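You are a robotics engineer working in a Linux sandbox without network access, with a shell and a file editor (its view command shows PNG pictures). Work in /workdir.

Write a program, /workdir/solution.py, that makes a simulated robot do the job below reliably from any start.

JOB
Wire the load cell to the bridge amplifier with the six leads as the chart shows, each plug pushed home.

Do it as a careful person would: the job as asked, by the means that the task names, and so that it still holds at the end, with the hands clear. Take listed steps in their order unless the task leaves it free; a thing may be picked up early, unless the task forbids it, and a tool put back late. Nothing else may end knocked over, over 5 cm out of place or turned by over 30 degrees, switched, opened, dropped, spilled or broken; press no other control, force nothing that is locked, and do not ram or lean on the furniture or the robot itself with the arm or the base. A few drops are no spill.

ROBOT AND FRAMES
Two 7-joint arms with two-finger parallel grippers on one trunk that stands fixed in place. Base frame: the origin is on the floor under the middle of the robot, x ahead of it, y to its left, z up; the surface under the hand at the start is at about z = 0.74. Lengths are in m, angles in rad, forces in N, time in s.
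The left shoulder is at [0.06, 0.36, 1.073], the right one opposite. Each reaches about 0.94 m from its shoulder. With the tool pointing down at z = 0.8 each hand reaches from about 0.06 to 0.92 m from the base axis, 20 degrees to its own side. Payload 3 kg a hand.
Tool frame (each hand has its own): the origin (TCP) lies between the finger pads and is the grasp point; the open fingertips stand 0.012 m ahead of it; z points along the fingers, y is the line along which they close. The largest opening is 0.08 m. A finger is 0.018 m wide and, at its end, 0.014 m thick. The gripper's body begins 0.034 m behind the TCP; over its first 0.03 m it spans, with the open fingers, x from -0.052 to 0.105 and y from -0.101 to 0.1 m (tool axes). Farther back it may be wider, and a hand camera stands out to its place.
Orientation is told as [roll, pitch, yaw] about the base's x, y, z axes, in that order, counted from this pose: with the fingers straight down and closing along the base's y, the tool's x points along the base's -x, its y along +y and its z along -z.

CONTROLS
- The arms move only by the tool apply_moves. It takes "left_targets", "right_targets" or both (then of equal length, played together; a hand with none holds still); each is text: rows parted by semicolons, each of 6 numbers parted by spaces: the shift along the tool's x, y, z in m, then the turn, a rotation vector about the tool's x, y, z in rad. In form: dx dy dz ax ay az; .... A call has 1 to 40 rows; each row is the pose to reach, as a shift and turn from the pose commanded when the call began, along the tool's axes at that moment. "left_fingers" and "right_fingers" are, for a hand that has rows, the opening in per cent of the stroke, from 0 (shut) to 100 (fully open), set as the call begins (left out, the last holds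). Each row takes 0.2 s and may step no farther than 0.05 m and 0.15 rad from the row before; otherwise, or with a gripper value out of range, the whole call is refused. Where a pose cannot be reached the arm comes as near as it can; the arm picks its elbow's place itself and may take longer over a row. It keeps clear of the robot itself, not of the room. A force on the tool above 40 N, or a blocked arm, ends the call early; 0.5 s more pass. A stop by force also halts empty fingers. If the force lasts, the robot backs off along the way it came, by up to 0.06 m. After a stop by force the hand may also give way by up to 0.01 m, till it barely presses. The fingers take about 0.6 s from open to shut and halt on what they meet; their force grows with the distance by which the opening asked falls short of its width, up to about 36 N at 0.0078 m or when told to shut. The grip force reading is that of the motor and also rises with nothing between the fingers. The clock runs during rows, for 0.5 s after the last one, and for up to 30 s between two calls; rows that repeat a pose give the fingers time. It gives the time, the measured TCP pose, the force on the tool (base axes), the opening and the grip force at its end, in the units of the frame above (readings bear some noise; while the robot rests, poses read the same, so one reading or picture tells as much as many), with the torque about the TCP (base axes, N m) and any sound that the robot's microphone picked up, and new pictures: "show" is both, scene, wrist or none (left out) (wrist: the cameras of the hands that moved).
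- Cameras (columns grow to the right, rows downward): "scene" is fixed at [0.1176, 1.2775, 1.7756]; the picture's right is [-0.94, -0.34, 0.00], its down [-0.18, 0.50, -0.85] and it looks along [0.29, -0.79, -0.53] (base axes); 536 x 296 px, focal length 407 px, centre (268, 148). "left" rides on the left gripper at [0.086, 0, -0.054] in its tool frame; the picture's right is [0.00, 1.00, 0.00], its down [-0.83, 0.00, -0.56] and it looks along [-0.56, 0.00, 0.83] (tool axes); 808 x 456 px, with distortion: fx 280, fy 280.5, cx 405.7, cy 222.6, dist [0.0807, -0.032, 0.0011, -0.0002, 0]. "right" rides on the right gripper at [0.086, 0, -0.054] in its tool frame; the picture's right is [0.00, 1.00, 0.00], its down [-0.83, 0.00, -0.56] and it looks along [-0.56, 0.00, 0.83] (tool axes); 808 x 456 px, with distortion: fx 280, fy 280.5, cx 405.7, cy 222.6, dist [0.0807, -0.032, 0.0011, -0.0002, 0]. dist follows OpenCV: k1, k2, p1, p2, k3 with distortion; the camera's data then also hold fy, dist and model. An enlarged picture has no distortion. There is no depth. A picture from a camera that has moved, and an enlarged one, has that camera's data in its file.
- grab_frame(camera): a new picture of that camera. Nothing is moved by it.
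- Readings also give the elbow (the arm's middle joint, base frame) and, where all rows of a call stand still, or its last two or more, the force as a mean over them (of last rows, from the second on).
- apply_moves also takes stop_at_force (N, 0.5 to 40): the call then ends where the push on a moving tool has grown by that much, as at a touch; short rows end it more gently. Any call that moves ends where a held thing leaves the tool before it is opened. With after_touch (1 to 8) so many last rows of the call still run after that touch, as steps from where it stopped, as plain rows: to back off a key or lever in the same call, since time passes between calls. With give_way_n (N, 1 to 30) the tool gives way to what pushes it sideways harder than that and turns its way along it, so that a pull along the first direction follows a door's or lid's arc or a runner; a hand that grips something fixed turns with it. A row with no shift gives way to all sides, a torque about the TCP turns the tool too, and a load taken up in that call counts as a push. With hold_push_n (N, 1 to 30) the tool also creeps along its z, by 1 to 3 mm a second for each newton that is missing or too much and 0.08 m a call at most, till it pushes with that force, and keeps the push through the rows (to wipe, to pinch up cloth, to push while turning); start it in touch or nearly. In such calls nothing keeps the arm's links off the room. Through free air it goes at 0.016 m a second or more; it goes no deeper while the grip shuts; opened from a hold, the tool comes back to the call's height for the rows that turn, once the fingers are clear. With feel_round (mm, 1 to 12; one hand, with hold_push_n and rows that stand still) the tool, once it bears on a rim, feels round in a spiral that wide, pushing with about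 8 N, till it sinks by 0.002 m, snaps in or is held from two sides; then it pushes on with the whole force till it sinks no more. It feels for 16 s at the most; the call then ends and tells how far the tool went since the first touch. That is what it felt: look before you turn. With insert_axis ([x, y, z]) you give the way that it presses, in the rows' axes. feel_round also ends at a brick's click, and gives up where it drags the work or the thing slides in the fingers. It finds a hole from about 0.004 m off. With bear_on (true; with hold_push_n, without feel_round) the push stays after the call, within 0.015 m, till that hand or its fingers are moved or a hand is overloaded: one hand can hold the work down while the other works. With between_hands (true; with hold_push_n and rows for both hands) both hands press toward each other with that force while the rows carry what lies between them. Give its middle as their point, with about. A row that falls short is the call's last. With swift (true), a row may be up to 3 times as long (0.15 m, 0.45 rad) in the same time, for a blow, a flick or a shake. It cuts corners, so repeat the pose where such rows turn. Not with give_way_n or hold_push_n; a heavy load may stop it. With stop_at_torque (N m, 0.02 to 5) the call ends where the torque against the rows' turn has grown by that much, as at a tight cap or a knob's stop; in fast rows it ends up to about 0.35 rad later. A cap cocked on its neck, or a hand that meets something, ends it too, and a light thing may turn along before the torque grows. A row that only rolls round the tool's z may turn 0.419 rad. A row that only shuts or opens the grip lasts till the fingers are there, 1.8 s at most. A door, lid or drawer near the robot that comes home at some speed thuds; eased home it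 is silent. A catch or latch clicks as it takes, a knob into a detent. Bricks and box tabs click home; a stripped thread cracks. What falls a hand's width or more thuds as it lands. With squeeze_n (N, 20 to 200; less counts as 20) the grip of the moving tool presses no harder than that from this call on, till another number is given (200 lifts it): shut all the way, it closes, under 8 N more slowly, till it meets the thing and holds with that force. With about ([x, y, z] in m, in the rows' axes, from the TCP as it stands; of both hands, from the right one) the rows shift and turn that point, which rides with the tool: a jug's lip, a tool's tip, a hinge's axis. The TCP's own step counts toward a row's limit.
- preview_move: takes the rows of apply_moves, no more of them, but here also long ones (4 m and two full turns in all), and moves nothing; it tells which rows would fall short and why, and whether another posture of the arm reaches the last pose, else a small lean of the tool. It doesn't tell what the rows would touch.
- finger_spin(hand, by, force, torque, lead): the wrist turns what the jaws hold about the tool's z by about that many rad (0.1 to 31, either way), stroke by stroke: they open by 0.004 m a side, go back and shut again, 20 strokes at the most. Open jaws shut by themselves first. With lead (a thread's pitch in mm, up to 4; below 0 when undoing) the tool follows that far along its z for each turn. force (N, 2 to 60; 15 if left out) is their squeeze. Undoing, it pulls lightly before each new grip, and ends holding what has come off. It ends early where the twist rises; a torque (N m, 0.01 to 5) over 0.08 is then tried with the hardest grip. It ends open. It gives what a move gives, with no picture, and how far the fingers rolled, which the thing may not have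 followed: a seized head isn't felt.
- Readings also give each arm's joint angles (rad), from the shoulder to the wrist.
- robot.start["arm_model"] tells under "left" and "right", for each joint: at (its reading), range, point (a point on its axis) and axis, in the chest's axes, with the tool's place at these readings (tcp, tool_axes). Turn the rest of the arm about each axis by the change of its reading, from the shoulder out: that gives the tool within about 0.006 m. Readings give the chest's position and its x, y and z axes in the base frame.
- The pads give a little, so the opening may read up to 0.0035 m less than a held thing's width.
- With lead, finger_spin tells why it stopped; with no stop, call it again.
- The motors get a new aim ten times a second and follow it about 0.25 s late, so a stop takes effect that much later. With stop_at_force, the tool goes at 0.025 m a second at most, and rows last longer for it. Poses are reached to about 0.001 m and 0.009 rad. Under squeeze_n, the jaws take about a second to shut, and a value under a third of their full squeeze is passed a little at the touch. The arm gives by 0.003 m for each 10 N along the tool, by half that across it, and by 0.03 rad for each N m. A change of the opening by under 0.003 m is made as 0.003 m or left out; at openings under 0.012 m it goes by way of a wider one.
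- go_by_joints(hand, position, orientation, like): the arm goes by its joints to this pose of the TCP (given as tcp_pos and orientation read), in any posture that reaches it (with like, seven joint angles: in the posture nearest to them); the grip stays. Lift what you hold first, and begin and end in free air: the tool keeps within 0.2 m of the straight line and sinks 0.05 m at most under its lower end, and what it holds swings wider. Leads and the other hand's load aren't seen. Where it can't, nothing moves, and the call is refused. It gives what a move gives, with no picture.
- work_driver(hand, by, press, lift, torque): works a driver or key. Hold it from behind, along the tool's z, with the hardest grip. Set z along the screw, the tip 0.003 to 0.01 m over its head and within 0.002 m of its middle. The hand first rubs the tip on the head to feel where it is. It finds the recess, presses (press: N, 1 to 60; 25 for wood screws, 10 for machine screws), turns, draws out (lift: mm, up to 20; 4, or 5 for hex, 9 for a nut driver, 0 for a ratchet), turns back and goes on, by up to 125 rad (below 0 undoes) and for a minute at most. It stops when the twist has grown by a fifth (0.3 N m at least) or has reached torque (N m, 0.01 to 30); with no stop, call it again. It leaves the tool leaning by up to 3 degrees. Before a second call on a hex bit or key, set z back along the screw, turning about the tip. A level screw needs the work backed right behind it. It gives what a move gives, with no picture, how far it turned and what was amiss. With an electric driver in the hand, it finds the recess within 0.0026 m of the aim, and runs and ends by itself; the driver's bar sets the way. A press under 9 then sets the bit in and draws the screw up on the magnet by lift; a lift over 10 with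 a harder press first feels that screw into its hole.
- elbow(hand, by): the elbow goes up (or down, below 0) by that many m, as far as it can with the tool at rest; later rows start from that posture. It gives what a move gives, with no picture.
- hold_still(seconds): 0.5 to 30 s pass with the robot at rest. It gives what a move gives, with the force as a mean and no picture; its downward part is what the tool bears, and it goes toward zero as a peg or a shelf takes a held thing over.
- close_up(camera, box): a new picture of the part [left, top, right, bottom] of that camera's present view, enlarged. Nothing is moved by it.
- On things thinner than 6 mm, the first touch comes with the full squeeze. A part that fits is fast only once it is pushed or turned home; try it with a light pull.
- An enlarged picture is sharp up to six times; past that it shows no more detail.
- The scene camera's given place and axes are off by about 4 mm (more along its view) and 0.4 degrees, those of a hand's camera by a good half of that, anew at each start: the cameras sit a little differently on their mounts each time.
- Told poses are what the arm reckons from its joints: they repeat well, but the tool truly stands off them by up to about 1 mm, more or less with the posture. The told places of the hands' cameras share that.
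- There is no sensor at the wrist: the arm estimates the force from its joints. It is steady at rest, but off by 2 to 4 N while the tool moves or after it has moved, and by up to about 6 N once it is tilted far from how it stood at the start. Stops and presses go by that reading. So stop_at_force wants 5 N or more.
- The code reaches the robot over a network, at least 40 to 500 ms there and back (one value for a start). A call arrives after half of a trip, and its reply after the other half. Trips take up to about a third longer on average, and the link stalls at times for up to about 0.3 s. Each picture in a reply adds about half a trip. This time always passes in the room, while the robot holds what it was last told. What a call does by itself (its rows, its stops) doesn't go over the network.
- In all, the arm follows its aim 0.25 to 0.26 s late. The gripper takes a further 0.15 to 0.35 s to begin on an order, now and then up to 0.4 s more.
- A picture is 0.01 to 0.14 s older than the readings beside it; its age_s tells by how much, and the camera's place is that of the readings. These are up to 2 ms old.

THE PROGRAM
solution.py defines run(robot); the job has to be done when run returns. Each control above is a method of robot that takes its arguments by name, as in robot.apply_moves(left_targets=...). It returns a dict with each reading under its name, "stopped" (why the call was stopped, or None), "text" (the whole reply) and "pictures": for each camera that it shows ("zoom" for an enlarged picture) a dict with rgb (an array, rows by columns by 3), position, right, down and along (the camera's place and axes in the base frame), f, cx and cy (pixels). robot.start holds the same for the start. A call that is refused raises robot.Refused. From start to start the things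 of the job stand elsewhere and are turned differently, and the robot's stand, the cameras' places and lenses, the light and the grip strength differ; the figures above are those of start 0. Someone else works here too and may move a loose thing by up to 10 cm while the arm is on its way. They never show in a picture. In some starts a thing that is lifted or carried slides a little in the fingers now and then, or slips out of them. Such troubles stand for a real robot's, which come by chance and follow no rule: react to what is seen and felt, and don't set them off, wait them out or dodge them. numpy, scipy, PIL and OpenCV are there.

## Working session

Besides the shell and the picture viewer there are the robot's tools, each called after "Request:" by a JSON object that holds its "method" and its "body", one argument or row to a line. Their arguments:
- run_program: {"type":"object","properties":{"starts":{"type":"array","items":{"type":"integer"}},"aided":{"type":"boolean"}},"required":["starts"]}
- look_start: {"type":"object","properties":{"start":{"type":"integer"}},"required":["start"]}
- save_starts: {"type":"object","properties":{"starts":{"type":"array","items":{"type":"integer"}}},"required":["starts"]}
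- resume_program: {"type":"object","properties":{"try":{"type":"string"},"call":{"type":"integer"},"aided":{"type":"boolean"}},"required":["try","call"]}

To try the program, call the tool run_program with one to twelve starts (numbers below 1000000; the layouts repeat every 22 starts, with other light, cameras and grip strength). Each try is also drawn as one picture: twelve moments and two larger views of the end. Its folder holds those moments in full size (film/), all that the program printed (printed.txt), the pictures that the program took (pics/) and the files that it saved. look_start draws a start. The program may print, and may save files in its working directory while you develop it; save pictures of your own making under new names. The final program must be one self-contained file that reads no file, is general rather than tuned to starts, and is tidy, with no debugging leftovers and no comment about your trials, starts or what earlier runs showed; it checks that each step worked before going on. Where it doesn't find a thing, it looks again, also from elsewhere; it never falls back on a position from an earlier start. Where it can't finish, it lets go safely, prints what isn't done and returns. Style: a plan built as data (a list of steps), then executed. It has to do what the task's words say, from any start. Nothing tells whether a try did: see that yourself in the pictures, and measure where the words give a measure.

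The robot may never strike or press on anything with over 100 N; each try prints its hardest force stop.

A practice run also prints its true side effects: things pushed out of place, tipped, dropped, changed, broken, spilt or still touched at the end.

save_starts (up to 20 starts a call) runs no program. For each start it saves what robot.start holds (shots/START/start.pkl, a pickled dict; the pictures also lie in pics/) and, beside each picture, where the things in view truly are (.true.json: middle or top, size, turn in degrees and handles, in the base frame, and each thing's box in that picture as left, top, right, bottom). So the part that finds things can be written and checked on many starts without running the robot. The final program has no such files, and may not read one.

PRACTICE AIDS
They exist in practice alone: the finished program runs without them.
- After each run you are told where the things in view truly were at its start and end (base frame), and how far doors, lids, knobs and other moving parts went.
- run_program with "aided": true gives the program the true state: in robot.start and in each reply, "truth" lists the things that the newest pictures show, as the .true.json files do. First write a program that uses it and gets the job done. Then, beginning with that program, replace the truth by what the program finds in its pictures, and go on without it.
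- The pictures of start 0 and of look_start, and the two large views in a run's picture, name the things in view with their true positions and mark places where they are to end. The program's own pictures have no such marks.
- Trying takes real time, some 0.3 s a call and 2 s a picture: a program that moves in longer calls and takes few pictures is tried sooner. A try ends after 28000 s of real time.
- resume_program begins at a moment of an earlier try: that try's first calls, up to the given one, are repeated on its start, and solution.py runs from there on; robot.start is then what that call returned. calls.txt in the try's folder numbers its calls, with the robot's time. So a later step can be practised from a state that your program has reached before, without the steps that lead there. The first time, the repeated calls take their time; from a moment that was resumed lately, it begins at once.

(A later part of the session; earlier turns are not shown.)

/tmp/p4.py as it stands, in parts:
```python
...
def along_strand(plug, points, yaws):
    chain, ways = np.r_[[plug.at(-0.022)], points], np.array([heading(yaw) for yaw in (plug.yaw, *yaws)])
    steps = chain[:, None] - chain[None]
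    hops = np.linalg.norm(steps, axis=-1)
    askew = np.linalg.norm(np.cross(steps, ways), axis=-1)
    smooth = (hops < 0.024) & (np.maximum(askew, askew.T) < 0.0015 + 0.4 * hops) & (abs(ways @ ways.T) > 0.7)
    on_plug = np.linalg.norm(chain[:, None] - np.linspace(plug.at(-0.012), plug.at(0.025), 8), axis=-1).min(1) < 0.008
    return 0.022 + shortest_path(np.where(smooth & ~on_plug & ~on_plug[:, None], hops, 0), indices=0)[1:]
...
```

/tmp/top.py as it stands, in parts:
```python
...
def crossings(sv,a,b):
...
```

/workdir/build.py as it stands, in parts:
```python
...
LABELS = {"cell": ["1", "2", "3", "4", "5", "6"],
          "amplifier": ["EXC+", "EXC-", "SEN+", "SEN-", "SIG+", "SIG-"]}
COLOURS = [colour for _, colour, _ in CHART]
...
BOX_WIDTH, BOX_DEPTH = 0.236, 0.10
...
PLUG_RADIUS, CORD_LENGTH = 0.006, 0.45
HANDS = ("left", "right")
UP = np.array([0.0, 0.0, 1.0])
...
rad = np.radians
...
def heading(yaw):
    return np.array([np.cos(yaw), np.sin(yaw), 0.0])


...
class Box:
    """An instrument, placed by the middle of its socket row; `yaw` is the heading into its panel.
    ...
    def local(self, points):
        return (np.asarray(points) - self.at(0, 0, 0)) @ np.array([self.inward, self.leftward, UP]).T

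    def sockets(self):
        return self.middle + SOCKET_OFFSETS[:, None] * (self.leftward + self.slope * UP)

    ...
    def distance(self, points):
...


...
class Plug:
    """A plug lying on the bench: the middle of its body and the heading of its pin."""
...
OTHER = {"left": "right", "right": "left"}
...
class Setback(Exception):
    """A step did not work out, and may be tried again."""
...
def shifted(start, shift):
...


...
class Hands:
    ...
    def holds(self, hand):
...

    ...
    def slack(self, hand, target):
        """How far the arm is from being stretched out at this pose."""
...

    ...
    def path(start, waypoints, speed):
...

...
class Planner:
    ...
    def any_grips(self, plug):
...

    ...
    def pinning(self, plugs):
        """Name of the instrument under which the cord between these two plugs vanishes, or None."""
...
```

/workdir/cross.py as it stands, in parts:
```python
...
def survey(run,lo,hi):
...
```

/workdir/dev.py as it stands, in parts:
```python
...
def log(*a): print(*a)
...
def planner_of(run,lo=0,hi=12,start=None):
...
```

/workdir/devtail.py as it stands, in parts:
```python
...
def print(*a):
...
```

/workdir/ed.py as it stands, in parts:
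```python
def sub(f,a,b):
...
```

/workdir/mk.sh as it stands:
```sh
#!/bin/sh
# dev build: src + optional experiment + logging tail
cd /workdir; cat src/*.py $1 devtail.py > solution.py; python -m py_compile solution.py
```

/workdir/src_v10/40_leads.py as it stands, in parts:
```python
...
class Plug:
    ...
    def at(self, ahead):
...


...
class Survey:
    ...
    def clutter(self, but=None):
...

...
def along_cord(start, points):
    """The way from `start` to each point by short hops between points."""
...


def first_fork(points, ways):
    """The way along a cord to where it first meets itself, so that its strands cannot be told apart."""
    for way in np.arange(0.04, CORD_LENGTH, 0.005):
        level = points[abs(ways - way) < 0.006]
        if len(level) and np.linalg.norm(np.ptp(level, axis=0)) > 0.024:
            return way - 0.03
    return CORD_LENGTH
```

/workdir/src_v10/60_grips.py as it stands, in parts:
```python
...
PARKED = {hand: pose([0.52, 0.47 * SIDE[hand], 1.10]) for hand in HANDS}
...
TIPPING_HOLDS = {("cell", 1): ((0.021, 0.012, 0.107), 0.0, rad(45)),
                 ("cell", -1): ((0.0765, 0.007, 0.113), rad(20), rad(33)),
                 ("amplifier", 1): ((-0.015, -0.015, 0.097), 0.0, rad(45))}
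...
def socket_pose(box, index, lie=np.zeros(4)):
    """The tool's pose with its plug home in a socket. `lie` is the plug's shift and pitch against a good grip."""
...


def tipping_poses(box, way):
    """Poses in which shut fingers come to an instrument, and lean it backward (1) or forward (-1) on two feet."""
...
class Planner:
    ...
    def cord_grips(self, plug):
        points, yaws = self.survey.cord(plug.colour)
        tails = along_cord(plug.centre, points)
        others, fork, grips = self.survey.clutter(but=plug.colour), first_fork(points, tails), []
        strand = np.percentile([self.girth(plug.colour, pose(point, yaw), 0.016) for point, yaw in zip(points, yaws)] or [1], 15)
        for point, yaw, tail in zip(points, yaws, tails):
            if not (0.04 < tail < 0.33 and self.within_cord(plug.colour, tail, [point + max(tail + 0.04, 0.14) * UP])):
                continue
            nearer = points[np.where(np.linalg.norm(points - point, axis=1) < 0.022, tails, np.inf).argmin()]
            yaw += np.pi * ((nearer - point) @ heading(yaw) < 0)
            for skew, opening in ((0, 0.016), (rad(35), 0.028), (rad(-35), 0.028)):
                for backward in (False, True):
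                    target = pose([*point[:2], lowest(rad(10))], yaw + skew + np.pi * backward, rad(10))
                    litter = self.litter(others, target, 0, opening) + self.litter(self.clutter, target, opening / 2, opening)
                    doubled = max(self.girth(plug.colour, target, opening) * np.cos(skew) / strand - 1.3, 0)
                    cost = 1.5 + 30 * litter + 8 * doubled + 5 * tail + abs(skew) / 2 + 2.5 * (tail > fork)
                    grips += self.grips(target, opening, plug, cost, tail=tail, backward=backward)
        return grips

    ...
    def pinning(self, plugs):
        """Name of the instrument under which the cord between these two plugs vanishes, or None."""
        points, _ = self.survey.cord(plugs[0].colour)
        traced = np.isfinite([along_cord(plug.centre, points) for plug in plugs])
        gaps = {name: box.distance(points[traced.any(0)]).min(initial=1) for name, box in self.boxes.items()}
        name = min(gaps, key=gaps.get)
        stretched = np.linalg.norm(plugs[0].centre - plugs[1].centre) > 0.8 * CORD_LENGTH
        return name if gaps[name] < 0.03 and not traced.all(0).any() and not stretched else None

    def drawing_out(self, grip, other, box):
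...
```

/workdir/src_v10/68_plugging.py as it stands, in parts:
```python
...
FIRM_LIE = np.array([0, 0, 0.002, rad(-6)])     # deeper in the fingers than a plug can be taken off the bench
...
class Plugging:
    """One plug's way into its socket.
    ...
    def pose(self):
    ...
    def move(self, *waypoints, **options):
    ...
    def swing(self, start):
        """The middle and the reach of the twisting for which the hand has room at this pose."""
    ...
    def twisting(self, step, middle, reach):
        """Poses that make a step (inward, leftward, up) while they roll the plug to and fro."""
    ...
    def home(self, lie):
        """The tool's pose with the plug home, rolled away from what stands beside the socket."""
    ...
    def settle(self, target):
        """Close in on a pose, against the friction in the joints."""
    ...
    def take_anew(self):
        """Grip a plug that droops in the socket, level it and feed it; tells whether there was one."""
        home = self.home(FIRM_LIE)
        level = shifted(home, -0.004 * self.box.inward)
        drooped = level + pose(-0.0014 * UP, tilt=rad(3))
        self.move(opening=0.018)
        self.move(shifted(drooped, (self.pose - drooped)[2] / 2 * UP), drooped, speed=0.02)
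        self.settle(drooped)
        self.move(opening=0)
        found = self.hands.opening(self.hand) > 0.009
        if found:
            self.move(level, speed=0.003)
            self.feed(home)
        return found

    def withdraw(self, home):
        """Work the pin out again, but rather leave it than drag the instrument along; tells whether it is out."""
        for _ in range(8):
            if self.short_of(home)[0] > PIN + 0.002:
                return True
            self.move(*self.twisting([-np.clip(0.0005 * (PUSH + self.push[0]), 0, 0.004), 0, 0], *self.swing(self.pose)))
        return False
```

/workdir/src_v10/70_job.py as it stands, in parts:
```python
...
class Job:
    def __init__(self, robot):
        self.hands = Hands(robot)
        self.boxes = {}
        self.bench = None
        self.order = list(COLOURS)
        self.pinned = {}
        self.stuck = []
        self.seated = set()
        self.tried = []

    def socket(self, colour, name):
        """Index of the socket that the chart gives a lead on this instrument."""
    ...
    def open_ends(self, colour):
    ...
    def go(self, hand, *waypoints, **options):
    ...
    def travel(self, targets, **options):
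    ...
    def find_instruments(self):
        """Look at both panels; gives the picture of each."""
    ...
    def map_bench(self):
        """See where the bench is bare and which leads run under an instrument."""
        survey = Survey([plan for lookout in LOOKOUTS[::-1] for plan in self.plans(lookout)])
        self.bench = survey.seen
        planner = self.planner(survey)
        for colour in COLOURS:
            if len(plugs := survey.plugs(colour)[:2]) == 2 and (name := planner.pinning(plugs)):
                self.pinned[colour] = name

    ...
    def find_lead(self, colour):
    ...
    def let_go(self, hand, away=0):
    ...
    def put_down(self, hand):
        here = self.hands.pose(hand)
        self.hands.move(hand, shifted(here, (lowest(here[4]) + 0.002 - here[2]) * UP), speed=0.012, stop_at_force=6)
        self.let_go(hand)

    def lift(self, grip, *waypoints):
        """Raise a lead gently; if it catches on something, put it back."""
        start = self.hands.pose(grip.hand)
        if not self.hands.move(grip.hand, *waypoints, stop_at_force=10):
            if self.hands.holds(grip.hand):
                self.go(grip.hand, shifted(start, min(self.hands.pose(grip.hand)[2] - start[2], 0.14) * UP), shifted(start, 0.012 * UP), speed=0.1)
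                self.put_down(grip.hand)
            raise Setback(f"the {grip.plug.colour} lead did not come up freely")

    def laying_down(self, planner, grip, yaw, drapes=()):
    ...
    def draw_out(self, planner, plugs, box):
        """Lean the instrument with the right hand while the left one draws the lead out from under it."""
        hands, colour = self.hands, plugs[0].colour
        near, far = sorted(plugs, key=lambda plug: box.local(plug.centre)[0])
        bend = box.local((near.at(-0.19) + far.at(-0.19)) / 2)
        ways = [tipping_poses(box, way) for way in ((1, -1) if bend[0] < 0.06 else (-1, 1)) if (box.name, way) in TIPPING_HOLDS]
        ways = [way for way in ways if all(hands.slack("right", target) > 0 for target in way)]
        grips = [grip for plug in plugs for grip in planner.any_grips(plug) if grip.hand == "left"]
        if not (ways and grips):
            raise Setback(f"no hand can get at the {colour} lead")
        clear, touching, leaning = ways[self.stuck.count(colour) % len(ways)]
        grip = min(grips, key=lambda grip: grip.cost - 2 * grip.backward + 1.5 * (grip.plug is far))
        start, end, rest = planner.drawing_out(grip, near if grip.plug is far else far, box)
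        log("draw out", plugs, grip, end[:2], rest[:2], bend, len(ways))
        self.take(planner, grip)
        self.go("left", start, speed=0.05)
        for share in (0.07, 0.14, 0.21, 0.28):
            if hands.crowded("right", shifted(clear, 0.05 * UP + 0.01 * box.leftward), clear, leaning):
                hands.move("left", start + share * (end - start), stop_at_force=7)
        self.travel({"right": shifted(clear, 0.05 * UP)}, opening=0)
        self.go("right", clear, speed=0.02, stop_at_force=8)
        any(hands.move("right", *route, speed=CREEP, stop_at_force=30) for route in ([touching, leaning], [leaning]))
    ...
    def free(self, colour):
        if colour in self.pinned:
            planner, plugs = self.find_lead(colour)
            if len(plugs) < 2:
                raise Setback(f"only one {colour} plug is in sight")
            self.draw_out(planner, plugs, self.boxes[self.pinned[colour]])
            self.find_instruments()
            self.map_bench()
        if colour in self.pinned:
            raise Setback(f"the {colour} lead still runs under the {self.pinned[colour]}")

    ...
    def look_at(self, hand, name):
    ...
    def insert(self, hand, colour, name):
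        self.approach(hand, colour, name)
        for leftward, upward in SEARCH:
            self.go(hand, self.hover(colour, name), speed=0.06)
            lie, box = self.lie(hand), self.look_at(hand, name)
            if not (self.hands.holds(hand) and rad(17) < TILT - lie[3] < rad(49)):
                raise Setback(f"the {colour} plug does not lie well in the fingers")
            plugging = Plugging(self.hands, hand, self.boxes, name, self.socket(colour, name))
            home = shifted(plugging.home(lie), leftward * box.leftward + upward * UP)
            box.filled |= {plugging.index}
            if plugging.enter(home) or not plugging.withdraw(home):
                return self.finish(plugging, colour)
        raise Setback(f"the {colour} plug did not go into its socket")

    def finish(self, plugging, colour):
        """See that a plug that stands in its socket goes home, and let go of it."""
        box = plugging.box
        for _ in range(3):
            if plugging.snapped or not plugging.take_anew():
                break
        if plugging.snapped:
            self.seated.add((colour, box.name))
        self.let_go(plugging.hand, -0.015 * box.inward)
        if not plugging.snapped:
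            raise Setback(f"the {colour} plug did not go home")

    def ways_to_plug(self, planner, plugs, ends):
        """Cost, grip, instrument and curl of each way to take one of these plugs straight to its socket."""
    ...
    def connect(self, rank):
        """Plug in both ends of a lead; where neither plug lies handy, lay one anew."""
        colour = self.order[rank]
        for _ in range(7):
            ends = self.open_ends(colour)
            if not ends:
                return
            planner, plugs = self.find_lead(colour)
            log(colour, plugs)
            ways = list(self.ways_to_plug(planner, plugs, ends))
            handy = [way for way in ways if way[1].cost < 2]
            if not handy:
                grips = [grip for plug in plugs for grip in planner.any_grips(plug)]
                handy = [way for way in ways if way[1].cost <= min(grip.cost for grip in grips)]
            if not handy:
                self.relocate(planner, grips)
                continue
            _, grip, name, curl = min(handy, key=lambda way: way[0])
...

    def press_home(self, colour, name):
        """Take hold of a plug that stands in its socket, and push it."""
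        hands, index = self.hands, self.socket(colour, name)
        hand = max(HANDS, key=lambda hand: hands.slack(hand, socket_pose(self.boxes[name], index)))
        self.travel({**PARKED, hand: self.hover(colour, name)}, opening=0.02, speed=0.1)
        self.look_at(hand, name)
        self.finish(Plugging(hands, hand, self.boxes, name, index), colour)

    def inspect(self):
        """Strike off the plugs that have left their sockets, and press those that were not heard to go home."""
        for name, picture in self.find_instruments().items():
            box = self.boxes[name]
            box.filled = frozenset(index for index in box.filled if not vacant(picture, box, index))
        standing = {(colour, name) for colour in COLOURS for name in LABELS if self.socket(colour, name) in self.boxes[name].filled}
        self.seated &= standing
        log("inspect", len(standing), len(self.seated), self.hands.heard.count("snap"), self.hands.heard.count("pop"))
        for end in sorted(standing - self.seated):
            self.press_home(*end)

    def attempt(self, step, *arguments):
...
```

```bash
cd /workdir && cat ed.py && cat > /tmp/e11.py <<'E'
from ed import sub
L='src/40_leads.py';G='src/60_grips.py';P='src/68_plugging.py';J='src/70_job.py'
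sub(L,'''def first_fork(points, ways):''','''def along_strand(plug, points, yaws):
    """The way from a plug to each point of its cord by hops that keep to the cord's heading, straight over crossings."""
    chain, ways = np.r_[[plug.at(-0.022)], points], np.array([heading(yaw) for yaw in (plug.yaw, *yaws)])
    steps = chain[:, None] - chain[None]
    hops, askew = np.linalg.norm(steps, axis=-1), np.linalg.norm(np.cross(steps, ways), axis=-1)
    smooth = (hops < 0.024) & (np.maximum(askew, askew.T) < 0.0015 + 0.4 * hops) & (abs(ways @ ways.T) > 0.7)
    bare = np.linalg.norm(chain[:, None] - np.linspace(plug.at(-0.012), plug.at(0.025), 8), axis=-1).min(1) > 0.008
    return 0.022 + shortest_path(np.where(smooth & bare & bare[:, None], hops, 0), indices=0)[1:]


def first_fork(points, ways):''')
sub(G,'''        tails = along_cord(plug.centre, points)
        others, fork, grips = self.survey.clutter(but=plug.colour), first_fork(points, tails), []
''','''        shortest, followed = along_cord(plug.centre, points), along_strand(plug, points, yaws)
        tails = np.where(np.isfinite(followed), followed, shortest)
        doubts = np.isinf(followed) & (shortest > first_fork(points, shortest))
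        others, grips = self.survey.clutter(but=plug.colour), []
''')
sub(G,'for point, yaw, tail in zip(points, yaws, tails):','for point, yaw, tail, doubt in zip(points, yaws, tails, doubts):')
sub(G,'2.5 * (tail > fork)','2.5 * doubt')
sub(G,'''        gaps = {name: box.distance(points[traced.any(0)]).min(initial=1) for name, box in self.boxes.items()}
        name = min(gaps, key=gaps.get)
        stretched = np.linalg.norm(plugs[0].centre - plugs[1].centre) > 0.8 * CORD_LENGTH
        return name if gaps[name] < 0.03 and not traced.all(0).any() and not stretched else None
''','''        gaps = {name: sorted(box.distance(points[leg]).min(initial=1) for leg in traced) for name, box in self.boxes.items()}
        name = min(gaps, key=gaps.get)
        vanishes = (gaps[name][0] < 0.03 or gaps[name][1] < 0.06) and not traced.all(0).any()
        return name if vanishes and np.linalg.norm(plugs[0].centre - plugs[1].centre) < 0.8 * CORD_LENGTH else None
''')
sub(J,'''        bend = box.local((near.at(-0.19) + far.at(-0.19)) / 2)
        ways = [tipping_poses(box, way) for way in ((1, -1) if bend[0] < 0.06 else (-1, 1)) if (box.name, way) in TIPPING_HOLDS]
''','''        between = np.array([(near.at(-run) + far.at(-run)) / 2 for run in np.arange(0, 0.2, 0.005)])
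        entry = box.local(between[box.distance(between).argmin()])      # the legs may hold the nearest foot between them
        ways = [tipping_poses(box, way) for way in ((1, -1) if entry[0] < BOX_DEPTH / 2 else (-1, 1)) if (box.name, way) in TIPPING_HOLDS]
''')
sub(J,'rest[:2], bend, len(ways))','rest[:2], entry, len(ways))')
sub(J,'''        self.stuck = []
''','''        self.stuck = []
        self.snagged = set()
''')
sub(J,'''        self.let_go(hand)

    def lift(self, grip, *waypoints):
        """Raise a lead gently; if it catches on something, put it back."""
        start = self.hands.pose(grip.hand)
        if not self.hands.move(grip.hand, *waypoints, stop_at_force=10):
            if self.hands.holds(grip.hand):
                self.go(grip.hand, shifted(start, min(self.hands.pose(grip.hand)[2] - start[2], 0.14) * UP), shifted(start, 0.012 * UP), speed=0.1)
                self.put_down(grip.hand)
            raise Setback(f"the {grip.plug.colour} lead did not come up freely")
''','''        self.let_go(hand, 0.07 * UP)

    def lift(self, grip, *waypoints):
        """Raise a lead gently; if it catches on something, put it back."""
        hands, hand, colour = self.hands, grip.hand, grip.plug.colour
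        start, pops = hands.pose(hand), hands.heard.count("pop")
        raised = hands.move(hand, *waypoints, stop_at_force=10)
        if hands.heard.count("pop") > pops:
            self.seated -= {(colour, name) for name in LABELS}
        elif raised:
            return
        self.snagged.add(colour)
        if hands.holds(hand):
            self.go(hand, shifted(start, min(hands.pose(hand)[2] - start[2], 0.14) * UP), shifted(start, 0.012 * UP), speed=0.1)
            self.put_down(hand)
        raise Setback(f"the {colour} lead did not come up freely")
''')
sub(J,'''        if colour in self.pinned:
            planner, plugs = self.find_lead(colour)
            if len(plugs) < 2:
                raise Setback(f"only one {colour} plug is in sight")
''','''        """Draw a lead out if it runs under an instrument; one that has snagged is first looked at for that."""
        if colour in self.snagged and len(self.open_ends(colour)) == 2:
            self.snagged.remove(colour)
            self.map_bench([colour])
        if colour in self.pinned:
            planner, plugs = self.find_lead(colour)
            if len(plugs) < 2:
                raise Setback(f"only one {colour} plug is in sight")
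''')
sub(J,'''    def finish(self, plugging, colour):
        """See that a plug that stands in its socket goes home, and let go of it."""
        box = plugging.box
        for _ in range(3):
            if plugging.snapped or not plugging.take_anew():
                break
        if plugging.snapped:
            self.seated.add((colour, box.name))
        self.let_go(plugging.hand, -0.015 * box.inward)
        if not plugging.snapped:
            raise Setback(f"the {colour} plug did not go home")
''','''    def release(self, plugging, colour):
        """Let go of a plug that stands in its socket; tells whether it has gone home."""
        try:
            self.let_go(plugging.hand, -0.015 * plugging.box.inward)
        finally:
            if plugging.snapped:
                self.seated.add((colour, plugging.box.name))
        return plugging.snapped

    def press_home(self, hand, colour, name):
        """Take hold of a plug that stands in its socket, and push it; if that does not help, take it out to begin anew."""
        for last in (False, False, True):
            hover = self.hover(colour, name)
            self.travel({OTHER[hand]: PARKED[OTHER[hand]], hand: hover}, opening=0.02, speed=0.1)
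            self.look_at(hand, name)
            plugging = Plugging(self.hands, hand, self.boxes, name, self.socket(colour, name))
            if plugging.take_anew() and last and not plugging.snapped and plugging.withdraw(plugging.home(FIRM_LIE)):
                self.go(hand, hover, speed=0.03)
            elif self.release(plugging, colour):
                return
        raise Setback(f"the {colour} plug did not go home")
''')
sub(J,'''                return self.finish(plugging, colour)
''','''                if not plugging.snapped:
                    plugging.take_anew()
                return self.release(plugging, colour) or self.press_home(hand, colour, name)
''')
sub(J,'''    def press_home(self, colour, name):
        """Take hold of a plug that stands in its socket, and push it."""
        hands, index = self.hands, self.socket(colour, name)
        hand = max(HANDS, key=lambda hand: hands.slack(hand, socket_pose(self.boxes[name], index)))
        self.travel({**PARKED, hand: self.hover(colour, name)}, opening=0.02, speed=0.1)
        self.look_at(hand, name)
        self.finish(Plugging(hands, hand, self.boxes, name, index), colour)

''','')
sub(J,'''            self.press_home(*end)
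''','''            self.press_home(max(HANDS, key=lambda hand: self.hands.slack(hand, self.hover(*end))), *end)
''')
sub(P,'''        self.move(opening=0.018)
        self.move(shifted(drooped, (self.pose - drooped)[2] / 2 * UP), drooped, speed=0.02)
        self.settle(drooped)
''','''        self.move(opening=0.018)
        over = shifted(drooped, (self.pose - drooped)[2] / 2 * UP)
        if self.swing(home)[1] < rad(2) or not self.move(over, drooped, speed=0.01, stop_at_force=10):
            return False
        self.settle(drooped)
''')
sub(P,'''                return True
            self.move(*self.twisting([-np.clip''','''                return self.move(shifted(self.pose, -0.008 * self.box.inward), speed=0.01, stop_at_force=10)
            self.move(*self.twisting([-np.clip''')
E
cp /tmp/e11.py e11.py; python e11.py; rm e11.py; grep -n "map_bench" src/70_job.py
```

```text
def sub(f,a,b):
    f='/workdir/'+f
    s=open(f).read();assert s.count(a)==1,(f,a,s.count(a));open(f,'w').write(s.replace(a,b))
118:    def map_bench(self):
280:            self.map_bench([colour])
287:            self.map_bench()
499:    plan = [(job.find_instruments,), (job.map_bench,),
```

```bash
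cd /workdir && cat > e11.py <<'E'
from ed import sub
J='src/70_job.py'
sub(J,'''        """Draw a lead out if it runs under an instrument; one that has snagged is first looked at for that."""
        if colour in self.snagged and len(self.open_ends(colour)) == 2:
            self.snagged.remove(colour)
            self.map_bench([colour])
''','')
sub(J,'''            self.find_instruments()
            self.map_bench()
''','''            self.find_instruments()
            self.map_bench([colour] if self.seated else COLOURS)
''')
sub(J,'''    def map_bench(self):
        """See where the bench is bare and which leads run under an instrument."""''','''    def map_bench(self, colours):
        """See where the bench is bare and which of these leads run under an instrument."""''')
sub(J,'''        for colour in COLOURS:
            if len(plugs := survey''','''        for colour in colours:
            if len(plugs := survey''')
sub(J,'(job.map_bench,),','(job.map_bench, COLOURS),')
sub(J,'''        colour = self.order[rank]
        for _ in range(7):
''','''        colour = self.order[rank]
        self.pinned.pop(colour, None)
        if colour in self.snagged and len(self.open_ends(colour)) == 2:
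            self.snagged.remove(colour)
            self.map_bench([colour])
            self.free(colour)
        for _ in range(7):
''')
E
python e11.py; rm e11.py; cat devres.py; cat > /tmp/p6.py <<'E'
from dev import *
import re,os
for r in sorted(glob.glob('runs/0[56]*_start*'),key=lambda r:int(r.split('start')[1])%22):
    if not os.path.exists(r+'/log.txt'): continue
    m=re.search(r'draw out \[<red ([-.\d]+),([-.\d]+) (-?\d+)d.*?<red ([-.\d]+),([-.\d]+) (-?\d+)d',open(r+'/log.txt').read())
    if not m or not os.path.exists(r+'/p0012_plans_r.pk'): continue
    v=list(map(float,m.groups()));near,far=(Plug('red',np.array([*v[i:i+2],0.746]),rad(v[i+2]),1) for i in (0,3))
    box=Box(**L(r+'/p0012_plans_r.pk')['boxes']['cell'])
    between = np.array([(near.at(-run) + far.at(-run)) / 2 for run in np.arange(0, 0.2, 0.005)])
    print(int(r.split('start')[1])%22,r[5:],box.local(between[box.distance(between).argmin()])[:2].round(3),end=' ; ')
E
python /tmp/p6.py
```

```text
def revive(robot,folder,call):
    """dev: rebuild the Job of an earlier try from its newest picture before that call"""
    import glob,pickle,json,re
    f=[g for g in sorted(glob.glob(f'/workdir/runs/{folder}/p0*.pk')+glob.glob(f'/workdir/runs/{folder}/p1*.pk')) if int(g.split('/')[-1][1:5])<=call+1][-1]
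    d=pickle.load(open(f,'rb'))
    s0=pickle.load(open('/workdir/shots/0/start.pkl','rb'))
    pics={}
    folder=sorted(glob.glob(f"/workdir/runs/*_{folder.split('_')[1]}/pics/000_left.json"))[-1].split('/')[-3]
    for h in HANDS:
        pics[h]=json.load(open(f'/workdir/runs/{folder}/pics/000_{h}.json'));pics[h]['rgb']=cv2.imread(f'/workdir/runs/{folder}/pics/000_{h}.png')[:,:,::-1]
    now=robot.start if 'left_tcp_pos' in robot.start else robot.hold_still(seconds=0.5)
    robot.start={**s0,'pictures':pics}
    _S['n']=call;_S['loud']=1
    job=Job(robot);job.hands.reply=now
    job.boxes={k:Box(**v) for k,v in d['boxes'].items()};job.seated=set(d['seated'])
    return job
0 064_start154 [0.024 0.118] ; 0 054_start110 [0.022 0.116] ; 0 060_start132 [0.014 0.116] ; 1 051_start23 [0.044 0.114] ; 3 054_start113 [0.08  0.115] ; 3 051_start25 [0.083 0.115] ; 3 060_start135 [0.082 0.115] ; 5 060_start137 [0.044 0.117] ; 5 064_start159 [0.044 0.117] ; 5 051_start27 [0.046 0.115] ; 7 051_start29 [0.038 0.138] ; 11 051_start33 [0.005 0.118] ; 11 060_start143 [0.005 0.118] ; 12 054_start122 [0.068 0.118] ; 13 054_start123 [0.062 0.117] ; 15 060_start147 [-0.022  0.095] ; 15 054_start125 [-0.022  0.094] ; 16 051_start38 [0.024 0.115] ; 19 051_start41 [0.025 0.113] ; 19 060_start151 [0.03  0.118] ; 20 054_start130 [ 0.003 -0.017] ; 20 060_start152 [-0.011 -0.032] ; 21 054_start131 [0.075 0.118] ; 21 060_start153 [0.077 0.117] ; 
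```

```bash
cd /workdir && ./mk.sh && rm -rf src_v11 && cp -r src src_v11; python - <<'E'
from dev import *
pl,ps=planner_of('064_start171',490,491)
p=pl.survey.plugs('red')[0]
pl.anchors={'red':pl.boxes['cell'].sockets()[0]-0.05*pl.boxes['cell'].inward}
for g in sorted(pl.any_grips(p),key=lambda g:g.cost)[:4]: print(g.hand,g.pose[:2],round(g.cost,2),round(g.tail,3))
pl,ps=planner_of('064_start167',0,12)
print([pl.pinning(pl.survey.plugs(c)[:2]) for c in COLOURS])
E
```

```text
left [0.59 0.18] 1.71 0.042
left [0.5885 0.18  ] 1.71 0.042
left [0.584  0.1725] 1.76 0.051
left [0.5825 0.1695] 1.77 0.054
['cell', None, None, None, None, None]
```

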